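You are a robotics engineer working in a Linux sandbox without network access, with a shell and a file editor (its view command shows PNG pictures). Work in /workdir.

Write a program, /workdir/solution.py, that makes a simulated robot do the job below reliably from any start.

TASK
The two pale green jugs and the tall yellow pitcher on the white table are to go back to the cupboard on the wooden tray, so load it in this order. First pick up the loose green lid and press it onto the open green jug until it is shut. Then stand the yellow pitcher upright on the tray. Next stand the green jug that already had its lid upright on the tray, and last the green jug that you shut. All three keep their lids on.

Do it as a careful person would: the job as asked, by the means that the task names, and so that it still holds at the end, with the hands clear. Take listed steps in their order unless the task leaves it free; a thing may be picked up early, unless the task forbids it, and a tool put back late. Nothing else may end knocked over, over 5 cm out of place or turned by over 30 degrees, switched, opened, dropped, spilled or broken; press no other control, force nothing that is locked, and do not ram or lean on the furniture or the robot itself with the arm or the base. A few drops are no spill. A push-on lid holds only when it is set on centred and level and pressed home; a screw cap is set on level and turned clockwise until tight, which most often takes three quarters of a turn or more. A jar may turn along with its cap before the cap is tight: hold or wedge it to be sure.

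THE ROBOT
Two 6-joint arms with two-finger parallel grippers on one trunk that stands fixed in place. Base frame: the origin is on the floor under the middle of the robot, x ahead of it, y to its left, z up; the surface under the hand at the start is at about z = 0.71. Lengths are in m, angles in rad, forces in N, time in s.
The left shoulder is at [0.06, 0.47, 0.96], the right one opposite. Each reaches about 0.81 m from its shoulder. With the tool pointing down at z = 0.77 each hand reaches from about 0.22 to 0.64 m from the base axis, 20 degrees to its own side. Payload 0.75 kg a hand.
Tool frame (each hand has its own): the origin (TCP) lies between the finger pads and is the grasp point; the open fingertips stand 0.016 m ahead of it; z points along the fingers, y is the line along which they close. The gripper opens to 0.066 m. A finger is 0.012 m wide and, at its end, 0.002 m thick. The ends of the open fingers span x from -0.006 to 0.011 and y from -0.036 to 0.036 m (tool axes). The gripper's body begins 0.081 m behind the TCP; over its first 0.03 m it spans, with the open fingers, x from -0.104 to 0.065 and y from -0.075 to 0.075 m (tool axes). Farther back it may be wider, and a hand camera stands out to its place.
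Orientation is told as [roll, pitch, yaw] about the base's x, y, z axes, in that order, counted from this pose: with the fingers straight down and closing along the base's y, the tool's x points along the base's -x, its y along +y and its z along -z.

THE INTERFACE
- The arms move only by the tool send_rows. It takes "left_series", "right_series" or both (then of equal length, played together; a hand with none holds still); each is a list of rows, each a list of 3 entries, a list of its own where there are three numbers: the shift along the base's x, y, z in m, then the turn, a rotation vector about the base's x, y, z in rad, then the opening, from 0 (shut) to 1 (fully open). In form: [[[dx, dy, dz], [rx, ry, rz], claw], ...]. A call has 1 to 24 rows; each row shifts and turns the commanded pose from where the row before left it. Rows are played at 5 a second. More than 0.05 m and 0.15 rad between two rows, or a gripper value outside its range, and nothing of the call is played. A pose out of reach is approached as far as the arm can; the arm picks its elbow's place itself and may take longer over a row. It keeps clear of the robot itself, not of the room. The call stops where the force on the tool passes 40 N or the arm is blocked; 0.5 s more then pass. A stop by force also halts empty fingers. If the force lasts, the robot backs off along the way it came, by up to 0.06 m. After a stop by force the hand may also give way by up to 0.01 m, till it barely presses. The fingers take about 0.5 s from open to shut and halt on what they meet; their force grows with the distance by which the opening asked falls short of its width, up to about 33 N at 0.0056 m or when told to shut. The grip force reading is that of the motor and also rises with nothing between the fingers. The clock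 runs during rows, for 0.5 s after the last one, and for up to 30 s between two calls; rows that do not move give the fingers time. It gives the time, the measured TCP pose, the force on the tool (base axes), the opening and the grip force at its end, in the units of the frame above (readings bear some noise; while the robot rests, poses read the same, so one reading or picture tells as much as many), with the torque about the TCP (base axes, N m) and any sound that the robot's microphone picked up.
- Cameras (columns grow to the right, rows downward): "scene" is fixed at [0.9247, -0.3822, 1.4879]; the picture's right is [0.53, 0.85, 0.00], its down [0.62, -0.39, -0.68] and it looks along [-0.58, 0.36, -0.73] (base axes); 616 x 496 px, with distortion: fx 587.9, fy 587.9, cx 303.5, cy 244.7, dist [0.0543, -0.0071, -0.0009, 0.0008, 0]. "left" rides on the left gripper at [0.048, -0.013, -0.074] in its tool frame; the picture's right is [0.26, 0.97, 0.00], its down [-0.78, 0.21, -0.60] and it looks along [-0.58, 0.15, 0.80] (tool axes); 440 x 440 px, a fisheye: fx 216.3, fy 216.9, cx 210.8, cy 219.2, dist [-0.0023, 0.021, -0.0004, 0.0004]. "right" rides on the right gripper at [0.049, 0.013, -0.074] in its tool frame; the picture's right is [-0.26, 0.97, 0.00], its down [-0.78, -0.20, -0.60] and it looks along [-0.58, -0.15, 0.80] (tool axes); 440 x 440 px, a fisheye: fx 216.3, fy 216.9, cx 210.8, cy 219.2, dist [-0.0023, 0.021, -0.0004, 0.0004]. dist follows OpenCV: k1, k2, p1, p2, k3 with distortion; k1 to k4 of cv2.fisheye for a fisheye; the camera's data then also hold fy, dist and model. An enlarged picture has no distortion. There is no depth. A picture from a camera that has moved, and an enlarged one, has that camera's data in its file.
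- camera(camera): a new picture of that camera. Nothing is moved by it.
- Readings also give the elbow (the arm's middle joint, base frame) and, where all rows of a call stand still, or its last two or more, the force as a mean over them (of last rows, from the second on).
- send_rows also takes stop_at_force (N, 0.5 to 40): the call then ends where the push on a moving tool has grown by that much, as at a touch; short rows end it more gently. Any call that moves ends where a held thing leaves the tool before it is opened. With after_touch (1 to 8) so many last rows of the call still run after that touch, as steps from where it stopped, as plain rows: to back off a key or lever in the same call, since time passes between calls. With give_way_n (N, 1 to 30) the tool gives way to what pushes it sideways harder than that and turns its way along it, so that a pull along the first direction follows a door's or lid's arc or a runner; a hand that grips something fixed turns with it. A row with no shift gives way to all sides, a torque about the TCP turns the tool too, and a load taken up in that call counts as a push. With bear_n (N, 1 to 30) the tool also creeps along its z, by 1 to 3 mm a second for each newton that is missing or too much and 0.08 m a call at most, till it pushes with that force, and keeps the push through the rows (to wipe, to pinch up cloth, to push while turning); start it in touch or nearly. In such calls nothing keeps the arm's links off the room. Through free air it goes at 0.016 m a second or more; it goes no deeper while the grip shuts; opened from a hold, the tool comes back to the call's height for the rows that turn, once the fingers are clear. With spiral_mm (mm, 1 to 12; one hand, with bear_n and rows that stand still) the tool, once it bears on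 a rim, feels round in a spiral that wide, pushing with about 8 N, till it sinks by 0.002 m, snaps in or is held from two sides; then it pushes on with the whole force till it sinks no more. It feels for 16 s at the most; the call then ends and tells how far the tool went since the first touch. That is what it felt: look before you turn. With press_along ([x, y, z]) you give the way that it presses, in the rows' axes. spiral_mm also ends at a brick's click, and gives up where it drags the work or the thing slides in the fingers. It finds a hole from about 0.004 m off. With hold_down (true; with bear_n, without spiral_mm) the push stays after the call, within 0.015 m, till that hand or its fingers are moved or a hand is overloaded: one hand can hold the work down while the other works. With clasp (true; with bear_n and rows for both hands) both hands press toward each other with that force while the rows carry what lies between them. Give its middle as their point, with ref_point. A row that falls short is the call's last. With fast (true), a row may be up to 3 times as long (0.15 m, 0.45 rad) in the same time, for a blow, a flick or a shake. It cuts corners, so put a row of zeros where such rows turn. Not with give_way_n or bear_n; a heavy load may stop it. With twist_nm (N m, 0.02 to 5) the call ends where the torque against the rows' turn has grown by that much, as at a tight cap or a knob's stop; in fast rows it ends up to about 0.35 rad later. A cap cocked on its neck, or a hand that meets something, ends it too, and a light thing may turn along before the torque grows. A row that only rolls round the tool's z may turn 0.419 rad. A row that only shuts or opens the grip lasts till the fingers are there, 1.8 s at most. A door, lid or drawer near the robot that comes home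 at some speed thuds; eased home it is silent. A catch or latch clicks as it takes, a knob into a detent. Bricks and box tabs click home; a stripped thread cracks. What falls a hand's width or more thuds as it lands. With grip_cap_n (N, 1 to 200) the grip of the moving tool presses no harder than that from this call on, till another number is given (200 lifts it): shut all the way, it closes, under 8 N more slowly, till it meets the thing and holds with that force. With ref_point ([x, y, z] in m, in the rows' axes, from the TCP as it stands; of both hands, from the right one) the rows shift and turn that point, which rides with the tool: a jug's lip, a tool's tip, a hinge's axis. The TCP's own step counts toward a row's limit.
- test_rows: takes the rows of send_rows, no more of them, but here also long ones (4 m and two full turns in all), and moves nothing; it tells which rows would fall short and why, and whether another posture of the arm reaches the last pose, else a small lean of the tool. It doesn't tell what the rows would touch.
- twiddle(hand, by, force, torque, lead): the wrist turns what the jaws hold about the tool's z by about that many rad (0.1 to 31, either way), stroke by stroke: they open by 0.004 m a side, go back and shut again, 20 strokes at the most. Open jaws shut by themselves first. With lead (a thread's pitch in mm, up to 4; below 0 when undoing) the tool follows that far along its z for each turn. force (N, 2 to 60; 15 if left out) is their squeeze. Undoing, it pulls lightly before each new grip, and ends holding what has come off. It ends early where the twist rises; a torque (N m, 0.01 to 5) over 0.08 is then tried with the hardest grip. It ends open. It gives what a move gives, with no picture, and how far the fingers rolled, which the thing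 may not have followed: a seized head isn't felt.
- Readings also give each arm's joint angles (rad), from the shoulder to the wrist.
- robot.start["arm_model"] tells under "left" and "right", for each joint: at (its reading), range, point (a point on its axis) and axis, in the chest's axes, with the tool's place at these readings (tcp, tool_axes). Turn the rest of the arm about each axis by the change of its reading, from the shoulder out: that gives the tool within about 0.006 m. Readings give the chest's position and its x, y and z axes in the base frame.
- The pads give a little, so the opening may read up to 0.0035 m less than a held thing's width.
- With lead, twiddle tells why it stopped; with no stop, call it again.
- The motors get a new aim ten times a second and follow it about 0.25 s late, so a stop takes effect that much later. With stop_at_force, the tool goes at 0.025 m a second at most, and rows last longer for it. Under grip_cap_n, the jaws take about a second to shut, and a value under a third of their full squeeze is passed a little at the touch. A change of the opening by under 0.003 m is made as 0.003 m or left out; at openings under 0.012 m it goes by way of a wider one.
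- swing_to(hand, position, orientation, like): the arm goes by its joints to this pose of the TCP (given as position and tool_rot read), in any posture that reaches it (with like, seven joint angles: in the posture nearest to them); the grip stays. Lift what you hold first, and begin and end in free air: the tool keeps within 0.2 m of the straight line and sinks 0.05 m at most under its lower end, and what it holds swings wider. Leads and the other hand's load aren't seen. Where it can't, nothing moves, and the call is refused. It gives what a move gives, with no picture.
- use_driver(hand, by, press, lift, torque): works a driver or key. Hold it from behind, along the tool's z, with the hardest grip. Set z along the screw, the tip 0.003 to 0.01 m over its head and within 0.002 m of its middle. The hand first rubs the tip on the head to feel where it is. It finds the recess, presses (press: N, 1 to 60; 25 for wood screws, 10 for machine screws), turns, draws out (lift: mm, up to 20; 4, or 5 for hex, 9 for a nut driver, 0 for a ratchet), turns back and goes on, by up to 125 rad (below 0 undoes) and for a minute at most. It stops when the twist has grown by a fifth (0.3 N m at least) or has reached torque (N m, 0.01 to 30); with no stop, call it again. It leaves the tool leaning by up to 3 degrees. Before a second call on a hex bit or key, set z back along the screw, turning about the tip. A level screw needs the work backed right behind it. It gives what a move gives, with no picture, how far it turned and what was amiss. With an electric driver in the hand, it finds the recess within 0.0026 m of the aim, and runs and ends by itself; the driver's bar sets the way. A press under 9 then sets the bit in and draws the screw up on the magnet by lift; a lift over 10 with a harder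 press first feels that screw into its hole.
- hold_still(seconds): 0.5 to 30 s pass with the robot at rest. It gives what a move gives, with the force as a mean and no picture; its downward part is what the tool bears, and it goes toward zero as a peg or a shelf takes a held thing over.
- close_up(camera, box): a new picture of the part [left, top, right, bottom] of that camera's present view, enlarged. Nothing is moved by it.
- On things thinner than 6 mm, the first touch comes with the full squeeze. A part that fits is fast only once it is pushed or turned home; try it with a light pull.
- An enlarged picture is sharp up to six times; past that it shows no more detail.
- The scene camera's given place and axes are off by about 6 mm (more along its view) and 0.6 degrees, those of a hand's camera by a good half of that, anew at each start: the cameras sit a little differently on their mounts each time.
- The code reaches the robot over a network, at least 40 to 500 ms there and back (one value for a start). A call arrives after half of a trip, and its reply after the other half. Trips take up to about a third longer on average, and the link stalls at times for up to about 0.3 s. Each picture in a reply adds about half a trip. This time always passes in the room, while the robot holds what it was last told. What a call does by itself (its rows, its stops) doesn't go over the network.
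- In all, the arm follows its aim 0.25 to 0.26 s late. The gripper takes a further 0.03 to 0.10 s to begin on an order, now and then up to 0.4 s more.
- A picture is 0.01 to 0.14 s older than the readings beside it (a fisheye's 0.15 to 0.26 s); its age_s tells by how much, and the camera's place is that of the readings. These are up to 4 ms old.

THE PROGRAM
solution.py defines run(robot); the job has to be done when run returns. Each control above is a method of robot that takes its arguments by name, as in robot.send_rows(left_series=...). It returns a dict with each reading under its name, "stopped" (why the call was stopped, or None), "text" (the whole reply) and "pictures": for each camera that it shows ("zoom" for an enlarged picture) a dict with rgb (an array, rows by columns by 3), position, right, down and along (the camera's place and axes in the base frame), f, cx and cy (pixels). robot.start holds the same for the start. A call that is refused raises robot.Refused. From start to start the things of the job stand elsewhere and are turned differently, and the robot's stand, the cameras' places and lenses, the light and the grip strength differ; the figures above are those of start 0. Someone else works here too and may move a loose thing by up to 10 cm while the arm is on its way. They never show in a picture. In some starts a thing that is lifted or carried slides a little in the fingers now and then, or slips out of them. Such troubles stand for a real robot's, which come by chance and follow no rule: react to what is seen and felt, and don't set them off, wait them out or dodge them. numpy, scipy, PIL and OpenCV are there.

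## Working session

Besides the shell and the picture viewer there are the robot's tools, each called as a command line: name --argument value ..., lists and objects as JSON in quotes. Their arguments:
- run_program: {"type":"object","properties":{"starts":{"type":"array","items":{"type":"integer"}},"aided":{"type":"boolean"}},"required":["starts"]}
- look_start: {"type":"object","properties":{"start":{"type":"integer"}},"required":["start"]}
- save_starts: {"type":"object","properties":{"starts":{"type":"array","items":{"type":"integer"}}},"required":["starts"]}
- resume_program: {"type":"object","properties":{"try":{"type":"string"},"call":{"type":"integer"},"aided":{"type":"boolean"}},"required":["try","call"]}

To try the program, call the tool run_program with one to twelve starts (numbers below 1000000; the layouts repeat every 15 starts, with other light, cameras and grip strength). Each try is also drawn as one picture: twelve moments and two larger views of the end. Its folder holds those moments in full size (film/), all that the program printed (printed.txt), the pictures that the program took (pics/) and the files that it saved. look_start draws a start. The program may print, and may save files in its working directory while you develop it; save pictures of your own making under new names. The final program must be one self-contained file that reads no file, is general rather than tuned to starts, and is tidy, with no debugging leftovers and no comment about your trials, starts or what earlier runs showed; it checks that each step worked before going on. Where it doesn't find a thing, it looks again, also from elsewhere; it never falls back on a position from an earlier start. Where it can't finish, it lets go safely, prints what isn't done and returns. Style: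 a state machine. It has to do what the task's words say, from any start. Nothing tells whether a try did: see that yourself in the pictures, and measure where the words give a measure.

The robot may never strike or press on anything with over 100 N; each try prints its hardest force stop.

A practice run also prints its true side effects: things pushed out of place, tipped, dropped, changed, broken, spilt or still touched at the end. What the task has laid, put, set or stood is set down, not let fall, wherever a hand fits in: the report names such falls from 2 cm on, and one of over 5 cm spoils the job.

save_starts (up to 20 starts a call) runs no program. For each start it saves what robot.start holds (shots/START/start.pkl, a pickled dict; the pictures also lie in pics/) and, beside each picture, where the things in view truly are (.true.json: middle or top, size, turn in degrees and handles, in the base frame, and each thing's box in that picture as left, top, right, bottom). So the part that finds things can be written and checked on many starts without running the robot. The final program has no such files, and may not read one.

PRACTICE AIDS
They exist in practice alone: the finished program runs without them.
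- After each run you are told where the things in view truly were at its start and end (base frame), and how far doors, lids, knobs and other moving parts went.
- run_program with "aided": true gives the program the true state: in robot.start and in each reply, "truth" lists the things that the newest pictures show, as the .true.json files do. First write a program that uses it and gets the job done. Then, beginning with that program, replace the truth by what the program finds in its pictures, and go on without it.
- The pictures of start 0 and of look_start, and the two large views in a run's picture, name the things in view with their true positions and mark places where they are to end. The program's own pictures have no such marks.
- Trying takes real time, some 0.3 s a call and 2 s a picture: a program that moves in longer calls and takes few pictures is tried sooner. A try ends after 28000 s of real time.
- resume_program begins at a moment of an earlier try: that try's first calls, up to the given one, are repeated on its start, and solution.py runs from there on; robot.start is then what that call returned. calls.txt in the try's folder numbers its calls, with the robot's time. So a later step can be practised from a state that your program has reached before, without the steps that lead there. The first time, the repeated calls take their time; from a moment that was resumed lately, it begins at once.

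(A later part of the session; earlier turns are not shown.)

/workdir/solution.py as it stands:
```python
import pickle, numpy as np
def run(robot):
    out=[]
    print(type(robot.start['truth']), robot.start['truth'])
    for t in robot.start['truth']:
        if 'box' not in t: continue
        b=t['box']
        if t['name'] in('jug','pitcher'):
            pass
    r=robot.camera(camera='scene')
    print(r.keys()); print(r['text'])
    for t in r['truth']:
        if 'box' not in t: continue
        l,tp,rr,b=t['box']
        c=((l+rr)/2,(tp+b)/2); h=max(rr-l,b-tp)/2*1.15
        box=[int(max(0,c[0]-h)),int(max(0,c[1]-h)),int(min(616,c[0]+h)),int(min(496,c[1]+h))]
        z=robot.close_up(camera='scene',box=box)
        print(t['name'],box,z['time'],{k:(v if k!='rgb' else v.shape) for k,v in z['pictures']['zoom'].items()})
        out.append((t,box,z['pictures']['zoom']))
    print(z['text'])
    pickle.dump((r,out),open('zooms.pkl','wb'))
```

run_program --starts '[12,11,2]' --aided true

```text
start 12: the program crashed; ended at 0 s after 1 calls; force stops 0; side effects: none; picture: runs/002_start12/film.png
truly, at the start (base frame, m): jug middle [0.431, -0.333, 0.797], turned -90.0 degrees; pitcher middle [0.639, -0.323, 0.826], turned -90.0 degrees; tray top [0.54, -0.103, 0.719], turned 0.0 degrees; jug middle [0.414, 0.158, 0.797], turned 8.0 degrees; jug lid middle [0.411, 0.177, 0.882], turned 8.0 degrees; pitcher lid middle [0.66, -0.323, 0.938], turned -90.0 degrees; jug lid middle [0.48, -0.103, 0.745], turned -90.0 degrees; wooden tray middle [0.54, -0.103, 0.741], turned 0.0 degrees
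truly, at the end (base frame, m): jug middle [0.431, -0.333, 0.797], turned -90.0 degrees; pitcher middle [0.639, -0.323, 0.826], turned -90.0 degrees; tray top [0.54, -0.103, 0.719], turned 0.0 degrees; jug middle [0.414, 0.158, 0.797], turned 8.0 degrees; jug lid middle [0.411, 0.177, 0.882], turned 8.0 degrees; pitcher lid middle [0.66, -0.323, 0.938], turned -90.0 degrees; jug lid middle [0.48, -0.103, 0.745], turned -90.0 degrees; wooden tray middle [0.54, -0.103, 0.741], turned 0.0 degrees
<class 'list'> [{'name': 'jug', 'centre': [0.431, -0.333, 0.797], 'size': [0.106, 0.155, 0.173], 'yaw': -90.0, 'tilt': 0, 'foot_top_z': [0.71, 0.883], 'handles': [[0.358, -0.333, 0.821]]}, {'name': 'pitcher', 'centre': [0.639, -0.323, 0.826], 'size': [0.138, 0.193, 0.232], 'yaw': -90.0, 'tilt': 0, 'foot_top_z': [0.71, 0.942], 'handles': [[0.55, -0.323, 0.867]]}, {'name': 'tray', 'top': [0.54, -0.103, 0.719], 'size': [0.368, 0.248], 'yaw': 0.0}, {'name': 'jug', 'centre': [0.414, 0.158, 0.797], 'size': [0.106, 0.155, 0.173], 'yaw': 8.0, 'tilt': 0, 'foot_top_z': [0.71, 0.883], 'handles': [[0.423, 0.086, 0.821]]}, {'name': 'jug lid', 'centre': [0.411, 0.177, 0.882], 'size': [0.105, 0.105, 0.052], 'yaw': 8.0, 'tilt': 0, 'foot_top_z': [0.857, 0.908], 'handles': [[0.411, 0.177, 0.902]]}, {'name': 'pitcher lid', 'centre': [0.66, -0.323, 0.938], 'size': [0.138, 0.138, 0.05], 'yaw': -90.0, 'tilt': 0, 'foot_top_z': [0.913, 0.963]}, {'name': 'jug lid', 'centre': [0.48, -0.103, 0.745], 'size': [0.105, 0.105, 0.052], 'yaw': -90.0, 'tilt': 0, 'foot_top_z': [0.719, 0.771], 'handles': [[0.48, -0.103, 0.764]]}, {'name': 'wooden tray', 'centre': [0.54, -0.103, 0.741], 'size': [0.4, 0.28, 0.062], 'yaw': 0.0, 'tilt': 0, 'foot_top_z': [0.71, 0.772], 'handles': [[0.345, -0.103, 0.766], [0.734, -0.103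, 0.766]]}]
dict_keys(['stopped', 'text', 'taken', 'truth', 'pictures'])
taken
Traceback (most recent call last):
  File "solution.py", line 20, in run
    print(z['text'])
          ^
UnboundLocalError: cannot access local variable 'z' where it is not associated with a value

start 11: the program crashed; ended at 1 s after 1 calls; force stops 0; side effects: none; picture: runs/002_start11/film.png
truly, at the start (base frame, m): jug middle [0.296, -0.101, 0.797], turned -135.0 degrees; pitcher middle [0.45, -0.241, 0.826], turned -135.0 degrees; tray top [0.536, -0.016, 0.719], turned -45.0 degrees; jug middle [0.692, 0.332, 0.797], turned 111.0 degrees; pitcher lid middle [0.465, -0.256, 0.938], turned -135.0 degrees; jug lid middle [0.494, 0.027, 0.745], turned -135.0 degrees; wooden tray middle [0.536, -0.016, 0.741], turned -45.0 degrees; jug lid middle [0.674, 0.325, 0.882], turned 111.0 degrees
truly, at the end (base frame, m): jug middle [0.296, -0.101, 0.797], turned -135.0 degrees; pitcher middle [0.45, -0.241, 0.826], turned -135.0 degrees; tray top [0.536, -0.016, 0.719], turned -45.0 degrees; jug middle [0.692, 0.332, 0.797], turned 111.0 degrees; pitcher lid middle [0.465, -0.256, 0.938], turned -135.0 degrees; jug lid middle [0.494, 0.027, 0.745], turned -135.0 degrees; wooden tray middle [0.536, -0.016, 0.741], turned -45.0 degrees; jug lid middle [0.674, 0.325, 0.882], turned 111.0 degrees
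<class 'list'> [{'name': 'jug', 'centre': [0.296, -0.101, 0.797], 'size': [0.106, 0.155, 0.173], 'yaw': -135.0, 'tilt': 0, 'foot_top_z': [0.71, 0.883], 'handles': [[0.245, -0.049, 0.821]]}, {'name': 'pitcher', 'centre': [0.45, -0.241, 0.826], 'size': [0.138, 0.193, 0.232], 'yaw': -135.0, 'tilt': 0, 'foot_top_z': [0.71, 0.942], 'handles': [[0.387, -0.178, 0.867]]}, {'name': 'tray', 'top': [0.536, -0.016, 0.719], 'size': [0.368, 0.248], 'yaw': -45.0}, {'name': 'jug', 'centre': [0.692, 0.332, 0.797], 'size': [0.106, 0.155, 0.173], 'yaw': 111.0, 'tilt': 0, 'foot_top_z': [0.71, 0.883], 'handles': [[0.76, 0.358, 0.821]]}, {'name': 'pitcher lid', 'centre': [0.465, -0.256, 0.938], 'size': [0.138, 0.138, 0.05], 'yaw': -135.0, 'tilt': 0, 'foot_top_z': [0.913, 0.963]}, {'name': 'jug lid', 'centre': [0.494, 0.027, 0.745], 'size': [0.105, 0.105, 0.052], 'yaw': -135.0, 'tilt': 0, 'foot_top_z': [0.719, 0.771], 'handles': [[0.494, 0.027, 0.764]]}, {'name': 'wooden tray', 'centre': [0.536, -0.016, 0.741], 'size': [0.4, 0.28, 0.062], 'yaw': -45.0, 'tilt': 0, 'foot_top_z': [0.71, 0.772], 'handles': [[0.398, 0.122, 0.766], [0.674, -0.153, 0.766]]}, {'name': 'jug lid', 'centre': [0.674, 0.325, 0.882], 'size': [0.105, 0.105, 0.052], 'yaw': 111.0, 'tilt': 0, 'foot_top_z': [0.857, 0.908], 'handles': [[0.674, 0.325, 0.902]]}]
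dict_keys(['stopped', 'text', 'taken', 'truth', 'pictures'])
taken
Traceback (most recent call last):
  File "solution.py", line 20, in run
    print(z['text'])
          ^
UnboundLocalError: cannot access local variable 'z' where it is not associated with a value

start 2: the program crashed; ended at 0 s after 1 calls; force stops 0; side effects: none; picture: runs/002_start2/film.png
truly, at the start (base frame, m): jug middle [0.338, -0.14, 0.797], turned -135.0 degrees; pitcher middle [0.493, -0.281, 0.826], turned -135.0 degrees; tray top [0.578, -0.055, 0.719], turned -45.0 degrees; jug middle [0.661, 0.242, 0.797], turned -34.0 degrees; pitcher lid middle [0.508, -0.295, 0.938], turned -135.0 degrees; jug lid middle [0.536, -0.013, 0.745], turned -135.0 degrees; jug lid middle [0.672, 0.258, 0.882], turned -34.0 degrees; wooden tray middle [0.578, -0.055, 0.741], turned -45.0 degrees
truly, at the end (base frame, m): jug middle [0.338, -0.14, 0.797], turned -135.0 degrees; pitcher middle [0.493, -0.281, 0.826], turned -135.0 degrees; tray top [0.578, -0.055, 0.719], turned -45.0 degrees; jug middle [0.661, 0.242, 0.797], turned -34.0 degrees; pitcher lid middle [0.508, -0.295, 0.938], turned -135.0 degrees; jug lid middle [0.536, -0.013, 0.745], turned -135.0 degrees; jug lid middle [0.672, 0.258, 0.882], turned -34.0 degrees; wooden tray middle [0.578, -0.055, 0.741], turned -45.0 degrees
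<class 'list'> [{'name': 'jug', 'centre': [0.338, -0.14, 0.797], 'size': [0.106, 0.155, 0.173], 'yaw': -135.0, 'tilt': 0, 'foot_top_z': [0.71, 0.883], 'handles': [[0.287, -0.089, 0.821]]}, {'name': 'pitcher', 'centre': [0.493, -0.281, 0.826], 'size': [0.138, 0.193, 0.232], 'yaw': -135.0, 'tilt': 0, 'foot_top_z': [0.71, 0.942], 'handles': [[0.43, -0.218, 0.867]]}, {'name': 'tray', 'top': [0.578, -0.055, 0.719], 'size': [0.368, 0.248], 'yaw': -45.0}, {'name': 'jug', 'centre': [0.661, 0.242, 0.797], 'size': [0.106, 0.155, 0.173], 'yaw': -34.0, 'tilt': 0, 'foot_top_z': [0.71, 0.883], 'handles': [[0.621, 0.182, 0.821]]}, {'name': 'pitcher lid', 'centre': [0.508, -0.295, 0.938], 'size': [0.138, 0.138, 0.05], 'yaw': -135.0, 'tilt': 0, 'foot_top_z': [0.913, 0.963]}, {'name': 'jug lid', 'centre': [0.536, -0.013, 0.745], 'size': [0.105, 0.105, 0.052], 'yaw': -135.0, 'tilt': 0, 'foot_top_z': [0.719, 0.771], 'handles': [[0.536, -0.013, 0.764]]}, {'name': 'jug lid', 'centre': [0.672, 0.258, 0.882], 'size': [0.105, 0.105, 0.052], 'yaw': -34.0, 'tilt': 0, 'foot_top_z': [0.857, 0.908], 'handles': [[0.672, 0.258, 0.902]]}, {'name': 'wooden tray', 'centre': [0.578, -0.055, 0.741], 'size': [0.4, 0.28, 0.062], 'yaw': -45.0, 'tilt': 0, 'foot_top_z': [0.71, 0.772], 'handles': [[0.441, 0.082, 0.766], [0.716, -0.193, 0.766]]}]
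dict_keys(['stopped', 'text', 'taken', 'truth', 'pictures'])
taken
Traceback (most recent call last):
  File "solution.py", line 20, in run
    print(z['text'])
          ^
UnboundLocalError: cannot access local variable 'z' where it is not associated with a value
```

```bash
cd /workdir; mkdir -p dev; cat > dev/cam.py <<'EOF'
import numpy as np, cv2
class Cam:
    def __init__(s,p):
        s.rgb=p.get('rgb'); s.pos=np.array(p['position'],float)
        R=np.array([p['right'],p['down'],p['along']],float).T
        u,_,vt=np.linalg.svd(R); s.R=u@vt
        s.f=p['f']; s.fy=p.get('fy',p['f']); s.cx=p['cx']; s.cy=p['cy']
        s.model=p.get('model'); s.dist=np.array(p['dist'],float) if p.get('dist') is not None else None
    def project(s,P):
        q=(np.asarray(P,float)-s.pos)@s.R
        x,y,z=q[...,0],q[...,1],q[...,2]
        if s.model=='fisheye':
            r=np.hypot(x,y)+1e-12; t=np.arctan2(r,z); k=s.dist; t2=t*t
            d=t*(1+t2*(k[0]+t2*(k[1]+t2*(k[2]+t2*k[3]))))/r
            a,b=x*d,y*d
        else:
            a,b=x/z,y/z
            if s.dist is not None:
                k1,k2,p1,p2,k3=s.dist; r2=a*a+b*b; g=1+r2*(k1+r2*(k2+r2*k3))
                a,b=a*g+2*p1*a*b+p2*(r2+2*a*a), b*g+p1*(r2+2*b*b)+2*p2*a*b
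        return np.stack([s.f*a+s.cx,s.fy*b+s.cy],-1)
EOF
cat > dev/probe1.py <<'EOF'
import pickle
def run(robot):
    out=[]
    c=Cam(robot.start['pictures']['scene'])
    for t in robot.start['truth']:
        if t['name'] not in('jug','pitcher','jug lid','wooden tray'): continue
        p=np.array(t['centre']); u=c.project(p); h=max(t['size'])*0.72*c.f/np.linalg.norm(p-c.pos)
        box=[int(max(0,u[0]-h)),int(max(0,u[1]-h)),int(min(616,u[0]+h)),int(min(496,u[1]+h))]
        z=robot.close_up(camera='scene',box=box)
        out.append((t,box,z['pictures']['zoom']))
    print(t['name'],box,z.keys(),{k:(v if k!='rgb' else v.shape) for k,v in z['pictures']['zoom'].items()})
    print(z['text'])
    pickle.dump((robot.start,out),open('zooms.pkl','wb'))
EOF
cat dev/cam.py dev/probe1.py > solution.py
```

```text
(no output)
```

run_program --starts '[12,2]' --aided true

```text
start 12: the program ran to its end; ended at 2 s after 6 calls; force stops 0; side effects: none; picture: runs/003_start12/film.png
truly, at the start (base frame, m): jug middle [0.431, -0.333, 0.797], turned -90.0 degrees; pitcher middle [0.639, -0.323, 0.826], turned -90.0 degrees; tray top [0.54, -0.103, 0.719], turned 0.0 degrees; jug middle [0.414, 0.158, 0.797], turned 8.0 degrees; jug lid middle [0.411, 0.177, 0.882], turned 8.0 degrees; pitcher lid middle [0.66, -0.323, 0.938], turned -90.0 degrees; jug lid middle [0.48, -0.103, 0.745], turned -90.0 degrees; wooden tray middle [0.54, -0.103, 0.741], turned 0.0 degrees
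truly, at the end (base frame, m): jug middle [0.431, -0.333, 0.797], turned -90.0 degrees; pitcher middle [0.639, -0.323, 0.826], turned -90.0 degrees; tray top [0.54, -0.103, 0.719], turned 0.0 degrees; jug middle [0.414, 0.158, 0.797], turned 8.0 degrees; jug lid middle [0.411, 0.177, 0.882], turned 8.0 degrees; pitcher lid middle [0.66, -0.323, 0.938], turned -90.0 degrees; jug lid middle [0.48, -0.103, 0.745], turned -90.0 degrees; wooden tray middle [0.54, -0.103, 0.741], turned 0.0 degrees
wooden tray [178, 116, 533, 472] dict_keys(['stopped', 'text', '1.41 times; it has an f, cx and cy of its own', 'truth', 'pictures']) {'position': array([ 0.5478, -0.7504,  1.4463]), 'right': array([0.9898, 0.1422, 0.    ]), 'down': array([ 0.0967, -0.6733, -0.7331]), 'along': array([-0.1042,  0.7256, -0.6802]), 'f': 835.6, 'cx': 235.6, 'cy': 181.3, 'age_s': 0.043, 'rgb': (500, 616, 3)}
1.41 times; it has an f, cx and cy of its own

start 2: the program ran to its end; ended at 1 s after 6 calls; force stops 0; side effects: none; picture: runs/003_start2/film.png
truly, at the start (base frame, m): jug middle [0.338, -0.14, 0.797], turned -135.0 degrees; pitcher middle [0.493, -0.281, 0.826], turned -135.0 degrees; tray top [0.578, -0.055, 0.719], turned -45.0 degrees; jug middle [0.661, 0.242, 0.797], turned -34.0 degrees; pitcher lid middle [0.508, -0.295, 0.938], turned -135.0 degrees; jug lid middle [0.536, -0.013, 0.745], turned -135.0 degrees; jug lid middle [0.672, 0.258, 0.882], turned -34.0 degrees; wooden tray middle [0.578, -0.055, 0.741], turned -45.0 degrees
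truly, at the end (base frame, m): jug middle [0.338, -0.14, 0.797], turned -135.0 degrees; pitcher middle [0.493, -0.281, 0.826], turned -135.0 degrees; tray top [0.578, -0.055, 0.719], turned -45.0 degrees; jug middle [0.661, 0.242, 0.797], turned -34.0 degrees; pitcher lid middle [0.508, -0.295, 0.938], turned -135.0 degrees; jug lid middle [0.536, -0.013, 0.745], turned -135.0 degrees; jug lid middle [0.672, 0.258, 0.882], turned -34.0 degrees; wooden tray middle [0.578, -0.055, 0.741], turned -45.0 degrees
wooden tray [98, 140, 387, 428] dict_keys(['stopped', 'text', '1.75 times; it has an f, cx and cy of its own', 'truth', 'pictures']) {'position': array([0.7902, 0.6572, 1.4677]), 'right': array([-0.9   ,  0.4358,  0.    ]), 'down': array([ 0.2822,  0.5827, -0.7621]), 'along': array([-0.3321, -0.6859, -0.6475]), 'f': 909.6, 'cx': 413.3, 'cy': 182.1, 'age_s': 0.026, 'rgb': (500, 616, 3)}
1.75 times; it has an f, cx and cy of its own
```

```bash
cd /workdir; ls runs/003_start12 runs/003_start12/pics; cat runs/003_start12/calls.txt; cat > dev/mont.py <<'EOF'
import sys, glob
from PIL import Image, ImageDraw
def mont(files,out,cols=3,size=None,labels=None):
    ims=[Image.open(f).convert('RGB') if isinstance(f,str) else Image.fromarray(f) for f in files]
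    if size: ims=[i.resize((size,int(i.height*size/i.width)),Image.LANCZOS) for i in ims]
    w=max(i.width for i in ims); h=max(i.height for i in ims)
    W=Image.new('RGB',(w*min(cols,len(ims)),h*((len(ims)+cols-1)//cols)))
    for k,i in enumerate(ims):
        lab=labels[k] if labels else (files[k].split('/')[-1] if isinstance(files[k],str) else str(k))
        ImageDraw.Draw(i).text((4,4),lab,fill=(255,60,60))
        W.paste(i,(w*(k%cols),h*(k//cols)))
    W.save(out)
if __name__=='__main__':
    mont(sys.argv[4:],sys.argv[1],int(sys.argv[2]),int(sys.argv[3]) or None)
EOF
python3 - <<'EOF'
import pickle,sys
sys.path.insert(0,'dev')
from mont import mont
s,a=pickle.load(open('runs/003_start12/zooms.pkl','rb'))
s,b=pickle.load(open('runs/003_start2/zooms.pkl','rb'))
print([x[0]['name'] for x in a],[x[0]['name'] for x in b])
mont([a[0][2]['rgb'],a[1][2]['rgb'],a[4][2]['rgb'],b[0][2]['rgb'],b[1][2]['rgb'],b[3][2]['rgb']],'tmp/a.png')
EOF
```

```text
runs/003_start12:
calls.txt
film
film.png
pics
printed.txt
solution.py
zooms.pkl

runs/003_start12/pics:
000_left.json
000_left.png
000_right.json
000_right.png
000_scene.json
000_scene.png
001_zoom.json
001_zoom.png
002_zoom.json
002_zoom.png
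003_zoom.json
003_zoom.png
004_zoom.json
004_zoom.png
005_zoom.json
005_zoom.png
006_zoom.json
006_zoom.png
1 0.2 s close_up
2 0.6 s close_up
3 1.0 s close_up
4 1.4 s close_up
5 1.8 s close_up
6 2.2 s close_up
['jug', 'pitcher', 'jug', 'jug lid', 'jug lid', 'wooden tray'] ['jug', 'pitcher', 'jug', 'jug lid', 'jug lid', 'wooden tray']
```

View /workdir/tmp/a.png

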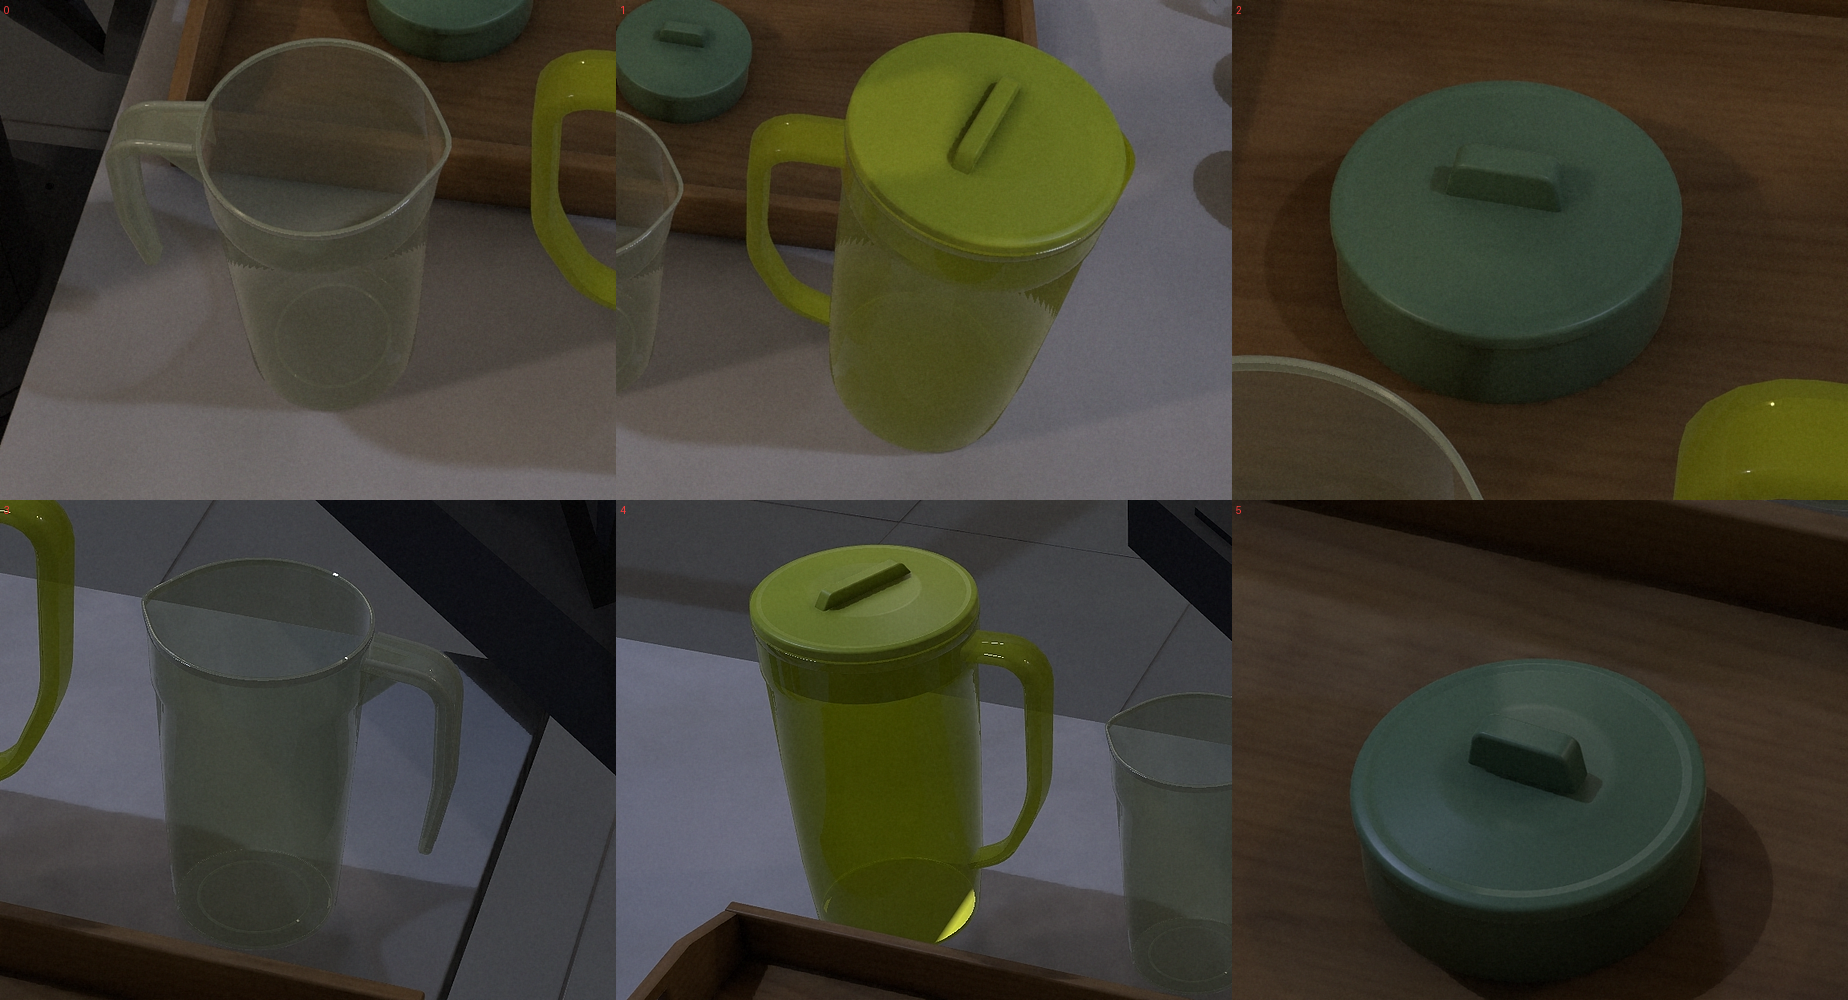

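```bash
cd /workdir; cat > dev/rect.py <<'EOF'
import numpy as np, cv2
def rect(cam,origin,u,v,ur,vr,s=3000,grid=0.02,gain=2.0):
    us=np.arange(ur[0],ur[1],1/s); vs=np.arange(vr[1],vr[0],-1/s)
    U,V=np.meshgrid(us,vs)
    P=np.array(origin)+U[...,None]*np.array(u)+V[...,None]*np.array(v)
    px=cam.project(P).astype(np.float32)
    im=cv2.remap(cam.rgb,px[...,0],px[...,1],cv2.INTER_LINEAR)
    im=np.clip(im*gain,0,255).astype(np.uint8); o=im.copy()
    for g in np.arange(np.ceil(ur[0]/grid),ur[1]/grid)*grid:
        x=int(round((g-ur[0])*s)); cv2.line(o,(x,0),(x,o.shape[0]),(255,255,255),1)
    for g in np.arange(np.ceil(vr[0]/grid),vr[1]/grid)*grid:
        y=int(round((vr[1]-g)*s)); cv2.line(o,(0,y),(o.shape[1],y),(255,255,255),1)
    o=cv2.addWeighted(o,0.25,im,0.75,0)
    for g in np.arange(np.ceil(ur[0]/grid),ur[1]/grid)*grid:
        x=int(round((g-ur[0])*s)); cv2.putText(o,'%d'%round(g*1000),(x+1,o.shape[0]-4),0,0.35,(255,0,0))
    for g in np.arange(np.ceil(vr[0]/grid),vr[1]/grid)*grid:
        y=int(round((vr[1]-g)*s)); cv2.putText(o,'%d'%round(g*1000),(1,y-2),0,0.35,(255,0,0))
    return o
EOF
python3 - <<'EOF'
import pickle,sys,numpy as np
sys.path.insert(0,'dev')
from mont import mont; from cam import Cam; from rect import rect
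s,b=pickle.load(open('runs/003_start2/zooms.pkl','rb'))
h=np.array([-.7071,.7071,0])
jc=np.array([0.338,-0.14,0.71])-h*0.0195
pc=np.array([0.508,-0.295,0.71])
mont([rect(Cam(b[0][2]),jc,h,[0,0,1],(-.08,.13),(-.03,.27)),rect(Cam(b[1][2]),pc,h,[0,0,1],(-.09,.14),(-.03,.29)),rect(Cam(b[3][2]),[.536,-.013,.719],h,[0,0,1],(-.06,.06),(-.03,.09),s=5500,grid=.01)],'tmp/a.png')
EOF
```

```text
(no output)
```

View /workdir/tmp/a.png

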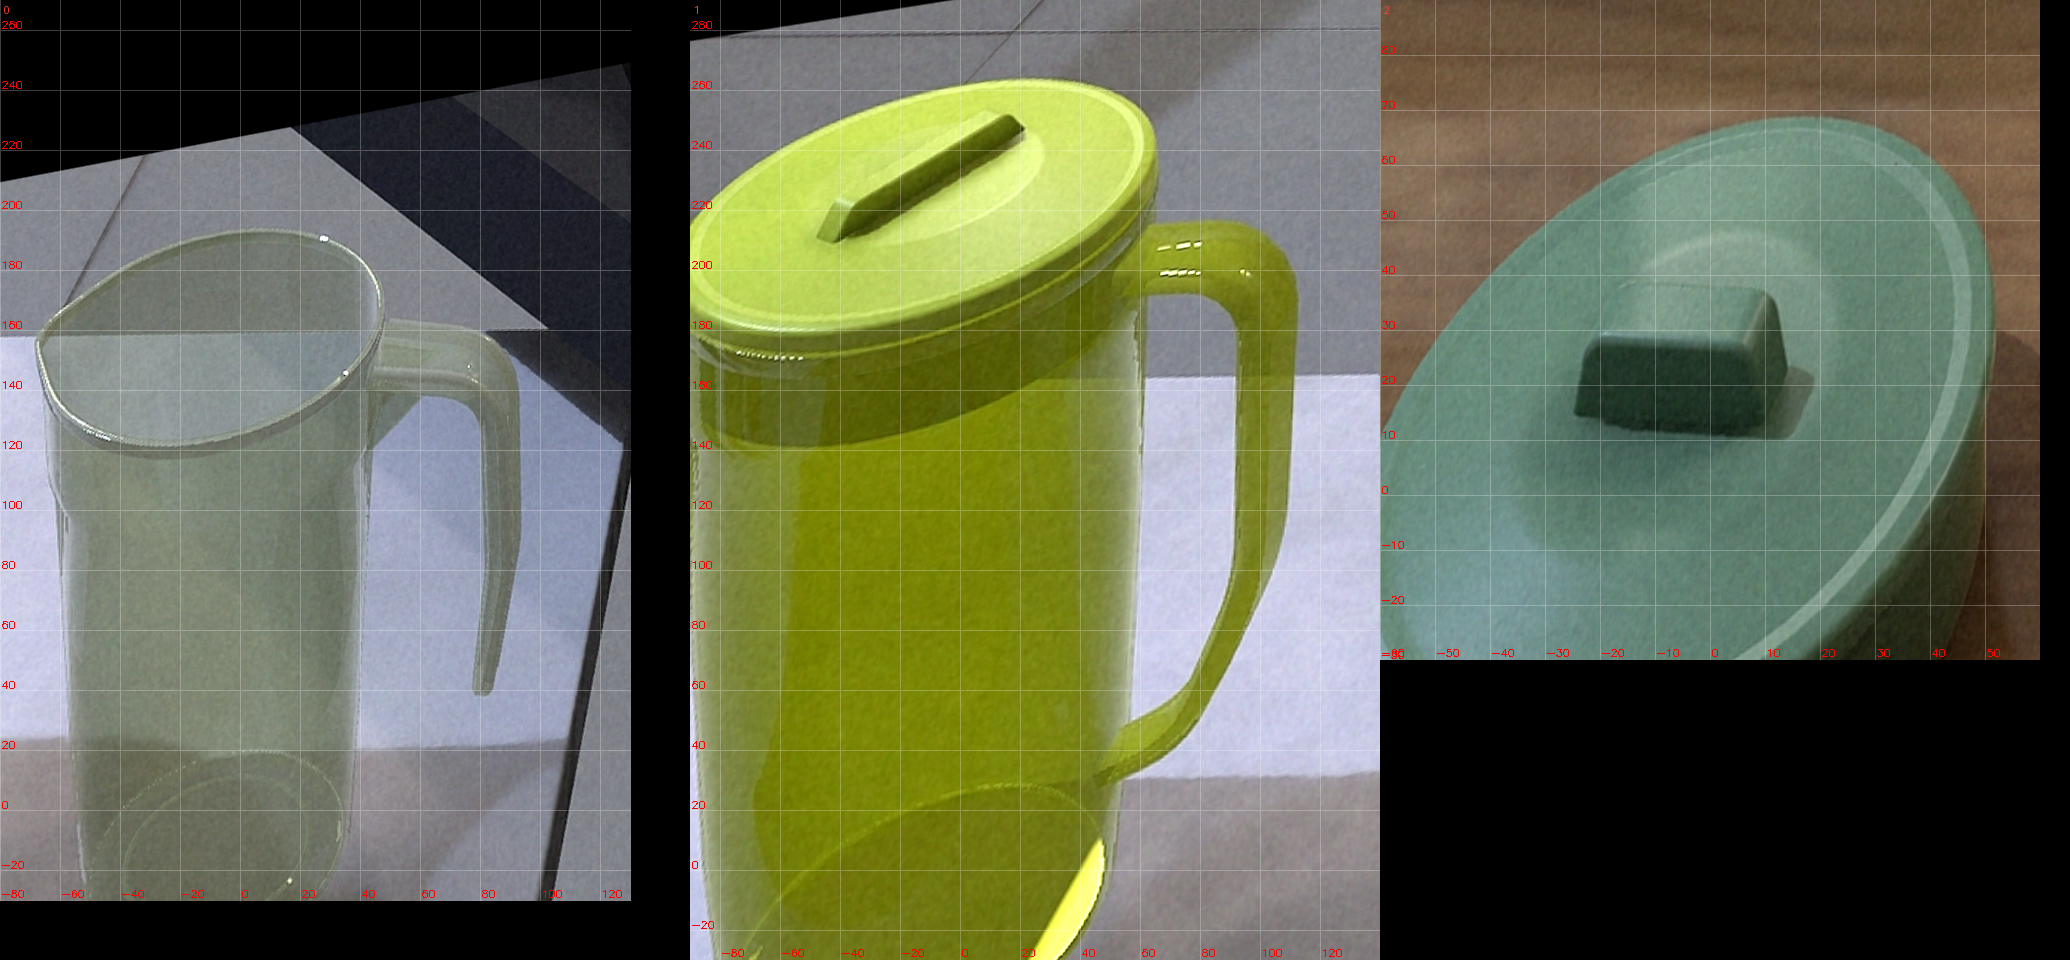

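```bash
cd /workdir; cat > dev/kin.py <<'EOF'
import numpy as np
from scipy.spatial.transform import Rotation as Rot
DOWN=np.diag([-1.,1.,-1.])
def Rx(a): c,s=np.cos(a),np.sin(a); return np.array([[1,0,0],[0,c,-s],[0,s,c]])
def Ry(a): c,s=np.cos(a),np.sin(a); return np.array([[c,0,s],[0,1,0],[-s,0,c]])
def Rz(a): c,s=np.cos(a),np.sin(a); return np.array([[c,-s,0],[s,c,0],[0,0,1]])
def rpy2R(r): return Rot.from_euler('xyz',r).as_matrix()@DOWN
def R2rpy(R): return Rot.from_matrix(R@DOWN).as_euler('xyz')
def rv(R): return Rot.from_matrix(R).as_rotvec()
def ex(v): return Rot.from_rotvec(v).as_matrix()
def toolR(heading,lean,flip=False):
    R=Rz(heading)@Ry(-lean)@DOWN
    return R@Rz(np.pi) if flip else R
L1,L2,L3,OFF=0.3059,0.300,0.200,0.1974
LO=np.array([-3.054,-1.815,0.035,-3.054,-1.833,-3.054]); HI=np.array([3.054,1.2217,3.107,3.054,2.199,3.054])
def shoulder(h): return np.array([0.06,0.47 if h=='left' else -0.47,0.96])
def fk(h,q):
    s=-1 if h=='left' else 1
    A=Rz(s*q[0]); e=shoulder(h)+A@Ry(q[1]+OFF)[:,2]*L1
    B=A@Ry(q[1]+q[2]); w=e+B[:,2]*L2
    R=B@Rz(s*q[3])@Ry(q[4])@Rz(s*q[5])
    return w+R[:,2]*L3,R,e,w
def ik(h,p,R):
    s=-1 if h=='left' else 1
    w=p-R[:,2]*L3-shoulder(h); r=np.hypot(w[0],w[1]); d=np.hypot(r,w[2])
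    if d>L1+L2: return []
    a=np.arctan2(w[1],w[0]); el=np.arctan2(r,w[2])
    u=el-np.arccos((L1*L1+d*d-L2*L2)/(2*L1*d)); f=el+np.arccos((L2*L2+d*d-L1*L1)/(2*L2*d))
    M=(Rz(a)@Ry(f)).T@R; out=[]
    for g in(1,-1):
        q6=g*np.arccos(np.clip(M[2,2],-1,1)); q5=np.arctan2(g*M[1,2],g*M[0,2]); q7=np.arctan2(g*M[2,1],-g*M[2,0])
        q=np.array([s*a,u-OFF,f-u+OFF,s*q5,q6,s*q7])
        if np.all(q>=LO) and np.all(q<=HI): out.append(q)
    return out
class Arm:
    def __init__(s,bot,h): s.bot=bot; s.h=h; s.claw=1.0
    @property
    def p(s): return np.array(s.bot.last[s.h+'_position'])
    @property
    def R(s): return rpy2R(s.bot.last[s.h+'_tool_rot'])
    @property
    def q(s): return np.delete(s.bot.last[s.h+'_joint angles'],2)
    @property
    def F(s): return np.array(s.bot.last[s.h+'_force'])
    @property
    def w(s): return s.bot.last[s.h+'_gripper_width']
    def rows(s,rows,**k): return s.bot.call('send_rows',**{s.h+'_series':rows},**k)
    def shift(s,d,r=(0,0,0),step=0.04,turn=0.12,claw=None,still=0,**k):
        if claw is not None: s.claw=claw
        d=np.array(d,float); r=np.array(r,float)
        n=int(max(1,np.ceil(np.linalg.norm(d)/step),np.ceil(np.linalg.norm(r)/turn)))
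        rows=[[list(d/n),list(r/n),s.claw]]*n+[[[0,0,0],[0,0,0],s.claw]]*still
        while rows:
            o=s.rows(rows[:24],**k); rows=rows[24:]
            if o['stopped']: break
        return o
    def goto(s,p,R=None,fix=2,tol=0.001,**k):
        R=s.R if R is None else R
        for i in range(1+fix):
            o=s.shift(p-s.p,rv(R@s.R.T),**k)
            e=p-s.p; a=rv(R@s.R.T)
            s.bot.say('  goto err',np.round(e*1000,1),np.round(np.degrees(a),1),'F',s.F,o['stopped'])
            if o['stopped'] or (np.linalg.norm(e)<tol and np.linalg.norm(a)<0.01): break
        return o
    def grip(s,c,n=1,**k):
        s.claw=c; return s.rows([[[0,0,0],[0,0,0],c]]*n,**k)
class Bot:
    def __init__(s,robot):
        s.robot=robot; s.last=dict(robot.start); s.log=[('start',{},robot.start)]; s.left=Arm(s,'left'); s.right=Arm(s,'right'); s.verbose=True
    def say(s,*a):
        if s.verbose: print(*a)
    def call(s,name,**k):
        o=getattr(s.robot,name)(**k); s.log.append((name,k,o))
        s.last.update({a:b for a,b in o.items()}); return o
    def truth(s,name,near):
        c=[t for t in s.last['truth'] if t['name']==name]
        return min(c,key=lambda t:np.linalg.norm(np.array(t['centre'])[:len(near)]-near))
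    def save(s):
        import pickle; pickle.dump(s.log,open('log.pkl','wb'))
EOF
python3 - <<'EOF'
import sys,pickle; sys.path.insert(0,'dev')
from kin import *
for s in (0,1,2):
    d=pickle.load(open(f'shots/{s}/start.pkl','rb'))
    for h in('left','right'):
        q=np.delete(d[h+'_joint angles'],2); p,R,e,w=fk(h,q)
        print(p-d[h+'_position'],rv(R@rpy2R(d[h+'_tool_rot']).T),[np.round(x-q,3) for x in ik(h,np.array(d[h+'_position']),rpy2R(d[h+'_tool_rot']))][0])
        c=d['pictures'][h]; Rt=rpy2R(d[h+'_tool_rot']); print('   ',np.round(Rt.T@(c['position']-d[h+'_position']),4),np.round(Rt.T@c['along'],4))
EOF
cat > dev/probe2.py <<'EOF'
def run(robot):
    b=Bot(robot)
    try: main(b)
    finally: b.save()
def main(b):
    a=b.right
    lid=np.array([t for t in b.last['truth'] if t['name']=='jug lid' and t['centre'][2]<0.8][0]['handles'][0])
    b.left.goto(np.array([0.3,0.35,1.1]),fix=0)
    R=toolR(0,np.radians(20))
    print(ik('right',lid,R))
    o=a.goto(lid+[-0.02,0,0.26],R)
    print(o['text']); print(o['pictures'].keys(), o.keys())
    b.call('camera',camera='right'); b.call('camera',camera='scene')
    a.goto(lid-R[:,2]*0.12,R); b.call('camera',camera='right')
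    a.goto(lid-R[:,2]*0.05,R); b.call('camera',camera='right');b.call('camera',camera='scene')
    o=b.call('close_up',camera='right',box=[70,70,370,370])
    print({k:(v if k!='rgb' else v.shape) for k,v in o['pictures']['zoom'].items()})
    o=a.grip(0.0); print(o['text']); b.call('camera',camera='right')
    o=b.call('close_up',camera='right',box=[170,120,320,270])
    o=a.grip(0.4); b.call('camera',camera='right')
    print(b.call('test_rows',right_series=[[[0.1,0,0],[0,0,0],1],[[0.1,0,0],[0,0,0],1]]))
EOF
cat dev/cam.py dev/kin.py dev/probe2.py > solution.py
```

```text
[ 0.00057581 -0.00042493 -0.00050914] [-0.00094851 -0.00101762  0.00109919] [ 0.    -0.002  0.001  0.     0.002 -0.001]
    [ 0.0486 -0.0127 -0.0735] [-0.5769  0.1525  0.8025]
[ 0.00032423  0.00071895 -0.0004153 ] [-0.00071555 -0.0001114   0.00182599] [-0.001 -0.003  0.002  0.001  0.     0.001]
    [ 0.0493  0.0138 -0.0745] [-0.5775 -0.154   0.8018]
[ 0.00065808 -0.00033144 -0.0001281 ] [-1.09147222e-03 -1.48663977e-04  5.86322489e-05] [ 0.001 -0.003  0.005 -0.    -0.001  0.001]
    [ 0.0484 -0.0129 -0.0736] [-0.5766  0.1518  0.8028]
[ 1.26360093e-04 -1.86727559e-05  1.58163119e-04] [-1.05585133e-03 -6.60358203e-04  4.75433229e-06] [-0.001 -0.     0.001  0.001 -0.    -0.001]
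    [ 0.0495  0.0131 -0.0743] [-0.5771 -0.1538  0.8021]
[ 0.00024607 -0.00054866 -0.0001027 ] [-0.00137635  0.00014352 -0.00198809] [ 0.    -0.001  0.002 -0.001  0.001  0.002]
    [ 0.0488 -0.0128 -0.0738] [-0.5768  0.1502  0.803 ]
[ 0.00018266  0.000134   -0.0002012 ] [0.00040472 0.00105401 0.00097039] [ 0.001 -0.001  0.001 -0.001 -0.     0.001]
    [ 0.0496  0.0125 -0.074 ] [-0.5763 -0.1547  0.8025]
```

run_program --starts '[0]' --aided true

```text
start 0: the program ran to its end; ended at 13 s after 21 calls; force stops 0; side effects: none; picture: runs/004_start0/film.png
truly, at the start (base frame, m): jug middle [0.38, -0.235, 0.797], turned -90.0 degrees; pitcher middle [0.589, -0.225, 0.826], turned -90.0 degrees; tray top [0.49, -0.005, 0.719], turned 0.0 degrees; jug middle [0.35, 0.243, 0.797], turned 164.0 degrees; jug lid middle [0.344, 0.224, 0.882], turned 164.0 degrees; jug lid middle [0.43, -0.005, 0.745], turned -90.0 degrees; pitcher lid middle [0.61, -0.225, 0.938], turned -90.0 degrees; wooden tray middle [0.49, -0.005, 0.741], turned 0.0 degrees
truly, at the end (base frame, m): jug middle [0.38, -0.235, 0.797], turned -90.0 degrees; pitcher middle [0.589, -0.225, 0.826], turned -90.0 degrees; tray top [0.49, -0.005, 0.719], turned 0.0 degrees; jug middle [0.35, 0.243, 0.797], turned 164.0 degrees; jug lid middle [0.43, -0.005, 0.745], turned -90.0 degrees; wooden tray middle [0.49, -0.005, 0.741], turned 0.0 degrees; jug lid middle [0.344, 0.224, 0.882], turned 164.0 degrees; pitcher lid middle [0.61, -0.225, 0.938], turned -90.0 degrees
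left_tool_rot: [0.004, 0.012, -0.001]
left_force: [6.9, -4.1, 2.6]
left_mean force: [6.51, -4.24, 2.71]
left_moment: [-0.12, -0.11, 0.0]
left_gripper_width: 0.0661
left_finger_force: 0.1
left_joint angles: [0.471, -0.278, 0.0, 1.723, 0.003, 1.709, 0.469]
left_elbow: [0.0379, 0.4809, 1.265]
right_position: [0.4153, -0.0042, 0.8114]
right_tool_rot: [0.004, -0.351, -0.007]
right_force: [-11.6, -19.2, 2.6]
right_mean force: [-11.19, -18.22, 2.55]
right_moment: [0.17, -0.17, 0.09]
right_gripper_width: 0.0
right_finger_force: 26.0
right_joint angles: [1.019, 0.867, 0.0, 1.077, -0.346, 1.033, 1.178]
right_elbow: [0.1999, -0.2419, 1.109]
right joints allow a turn about the tool's z of: [1.745, -4.189]
chest position: [0.0001, -0.0001, 0.96]
chest axes: [[1.0, 0.0, 0.0], [0.0, 1.0, 0.0], [0.0, 0.0, 1.0]]
{'stopped': None, 'text': 'right hand would fall short: row 1, 2 (row 1: joint 2 at its end (1 is at the shoulder); short by 0.004 m and 0.0 rad; no clear posture reaches the last pose from here)', 'right hand would fall short': 'row 1, 2 (row 1: joint 2 at its end (1 is at the shoulder); short by 0.004 m and 0.0 rad; no clear posture reaches the last pose from here)', 'truth': [{'name': 'jug', 'centre': [0.38, -0.235, 0.797], 'size': [0.106, 0.155, 0.173], 'yaw': -90.0, 'tilt': 0, 'foot_top_z': [0.71, 0.883], 'handles': [[0.308, -0.235, 0.821]]}, {'name': 'pitcher', 'centre': [0.589, -0.225, 0.826], 'size': [0.138, 0.193, 0.232], 'yaw': -90.0, 'tilt': 0, 'foot_top_z': [0.71, 0.942], 'handles': [[0.5, -0.225, 0.867]]}, {'name': 'tray', 'top': [0.49, -0.005, 0.719], 'size': [0.368, 0.248], 'yaw': 0.0}, {'name': 'jug', 'centre': [0.35, 0.243, 0.797], 'size': [0.106, 0.155, 0.173], 'yaw': 164.0, 'tilt': 0, 'foot_top_z': [0.71, 0.883], 'handles': [[0.37, 0.312, 0.821]]}, {'name': 'jug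 lid', 'centre': [0.43, -0.005, 0.745], 'size': [0.105, 0.105, 0.052], 'yaw': -90.0, 'tilt': 0, 'foot_top_z': [0.719, 0.771], 'handles': [[0.43, -0.005, 0.764]]}, {'name': 'wooden tray', 'centre': [0.49, -0.005, 0.741], 'size': [0.4, 0.28, 0.062], 'yaw': 0.0, 'tilt': 0, 'foot_top_z': [0.71, 0.772], 'handles': [[0.295, -0.005, 0.766], [0.684, -0.005, 0.766]]}, {'name': 'jug lid', 'centre': [0.344, 0.224, 0.882], 'size': [0.105, 0.105, 0.052], 'yaw': 164.0, 'tilt': 0, 'foot_top_z': [0.857, 0.908], 'handles': [[0.344, 0.224, 0.902]]}, {'name': 'pitcher lid', 'centre': [0.61, -0.225, 0.938], 'size': [0.138, 0.138, 0.05], 'yaw': -90.0, 'tilt': 0, 'foot_top_z': [0.913, 0.963]}], 'pictures': {}}
```

```bash
cd /workdir; head -45 runs/004_start0/printed.txt | cut -c1-400; cat runs/004_start0/calls.txt | tr '\n' ';'; ls runs/004_start0/pics/*.png; python3 dev/mont.py tmp/a.png 4 440 $(ls runs/004_start0/pics/*.png | tail -n 9 | head -8)
```

```text
  goto err [-1.7  5.7 -3.7] [ 0.6 -0.1  0.1] F [10.9 -6.7  6.6] None
[array([ 0.9954105 ,  0.97653269,  1.02881219, -0.35502459,  0.97105696,
        1.17294074]), array([ 0.9954105 ,  0.97653269,  1.02881219,  2.78656806, -0.97105696,
       -1.96865192])]
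  goto err [-0.2  2.2  0.4] [ 0.  -0.1 -0.2] F [ -6.7 -12.7  -3.3] None
  goto err [-0.4 -0.4 -0.4] [-0.1 -0.  -0.2] F [-14.1 -25.   -8.9] None
time: 4.7
left_position: [0.3012, 0.3458, 1.1032]
left_tool_rot: [0.001, 0.011, -0.002]
left_force: [9.2, -6.9, 5.7]
left_moment: [-0.18, -0.25, 0.04]
left_gripper_width: 0.0661
left_finger_force: 0.0
left_joint angles: [0.473, -0.276, 0.0, 1.719, 0.003, 1.709, 0.469]
left_elbow: [0.0379, 0.4809, 1.265]
right_position: [0.4104, -0.0046, 1.0244]
right_tool_rot: [0.002, -0.349, 0.002]
right_force: [-14.1, -25.0, -8.9]
right_moment: [0.38, -0.11, 0.1]
right_gripper_width: 0.0661
right_finger_force: 0.0
right_joint angles: [1.026, 0.792, 0.0, 0.496, -0.297, 1.66, 0.967]
right_elbow: [0.192, -0.2521, 1.1279]
right joints allow a turn about the tool's z of: [2.094, -4.014]
chest position: [0.0001, -0.0001, 0.96]
chest axes: [[1.0, 0.0, 0.0], [0.0, 1.0, 0.0], [0.0, 0.0, 1.0]]
dict_keys([]) dict_keys(['stopped', 'text', 'time', 'left_position', 'left_tool_rot', 'left_force', 'left_moment', 'left_gripper_width', 'left_finger_force', 'left_joint angles', 'left_elbow', 'right_position', 'right_tool_rot', 'right_force', 'right_moment', 'right_gripper_width', 'right_finger_force', 'right_joint angles', 'right_elbow', "right joints allow a turn about the tool's z of", 'chest 
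  goto err [3.3 3.  8.8] [ 1.  -0.2  0.1] F [ 6.9 12.1  1.4] None
  goto err [3.3 0.6 7.5] [ 0.5 -0.2  0.1] F [-4.3 -4.9 -5.4] None
  goto err [ 0.2 -1.1  2.5] [ 0.1 -0.  -0.1] F [-2.2 -5.1 -6.1] None
  goto err [ -0.   -1.6 -20.6] [-1.5  0.8 -0. ] F [-3.4 -4.7  4.3] None
  goto err [-0.4  1.7  2.9] [ 0.  -0.2 -0.1] F [-10.9 -16.    4.2] None
  goto err [-1.4  0.2  1.8] [-0.1 -0.1 -0.2] F [-11.1 -18.4   1. ] None
{'position': array([0.3431, 0.0083, 0.8624]), 'right': array([0.2394, 0.9668, 0.0889]), 'down': array([ 0.5265, -0.2062,  0.8248]), 'along': array([ 0.8158, -0.1507, -0.5584]), 'f': 210.0, 'cx': 200.5, 'cy': 218.0, 'age_s': 0.244, 'rgb': (440, 440, 3)}
time: 12.0
left_position: [0.3005, 0.3469, 1.1027]
left_tool_rot: [0.004, 0.012, -0.001]
left_force: [6.9, -4.1, 2.6]
left_mean force: [6.51, -4.24, 2.71]
left_moment: [-0.12, -0.11, 0.0]
left_gripper_width: 0.0661
left_finger_force: 0.1
left_joint angles: [0.471, -0.278, 0.0, 1.723, 0.003, 1.709, 0.469]
left_elbow: [0.0379, 0.4809, 1.265]
right_position: [0.4153, -0.0042, 0.8114]
1 2.0 s send_rows;2 4.0 s send_rows;3 4.7 s send_rows;4 4.8 s camera;5 4.9 s camera;6 6.3 s send_rows;7 7.1 s send_rows;8 8.0 s send_rows;9 8.0 s camera;10 9.0 s send_rows;11 9.8 s send_rows;12 10.6 s send_rows;13 10.6 s camera;14 10.7 s camera;15 10.8 s close_up;16 12.0 s send_rows;17 12.1 s camera;18 12.2 s close_up;19 13.2 s send_rows;20 13.2 s camera;21 13.3 s test_rows;runs/004_start0/pics/000_left.png
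runs/004_start0/pics/000_right.png
runs/004_start0/pics/000_scene.png
runs/004_start0/pics/004_right.png
runs/004_start0/pics/005_scene.png
runs/004_start0/pics/009_right.png
runs/004_start0/pics/014_right.png
runs/004_start0/pics/015_scene.png
runs/004_start0/pics/016_zoom.png
runs/004_start0/pics/018_right.png
runs/004_start0/pics/019_zoom.png
runs/004_start0/pics/021_right.png
```

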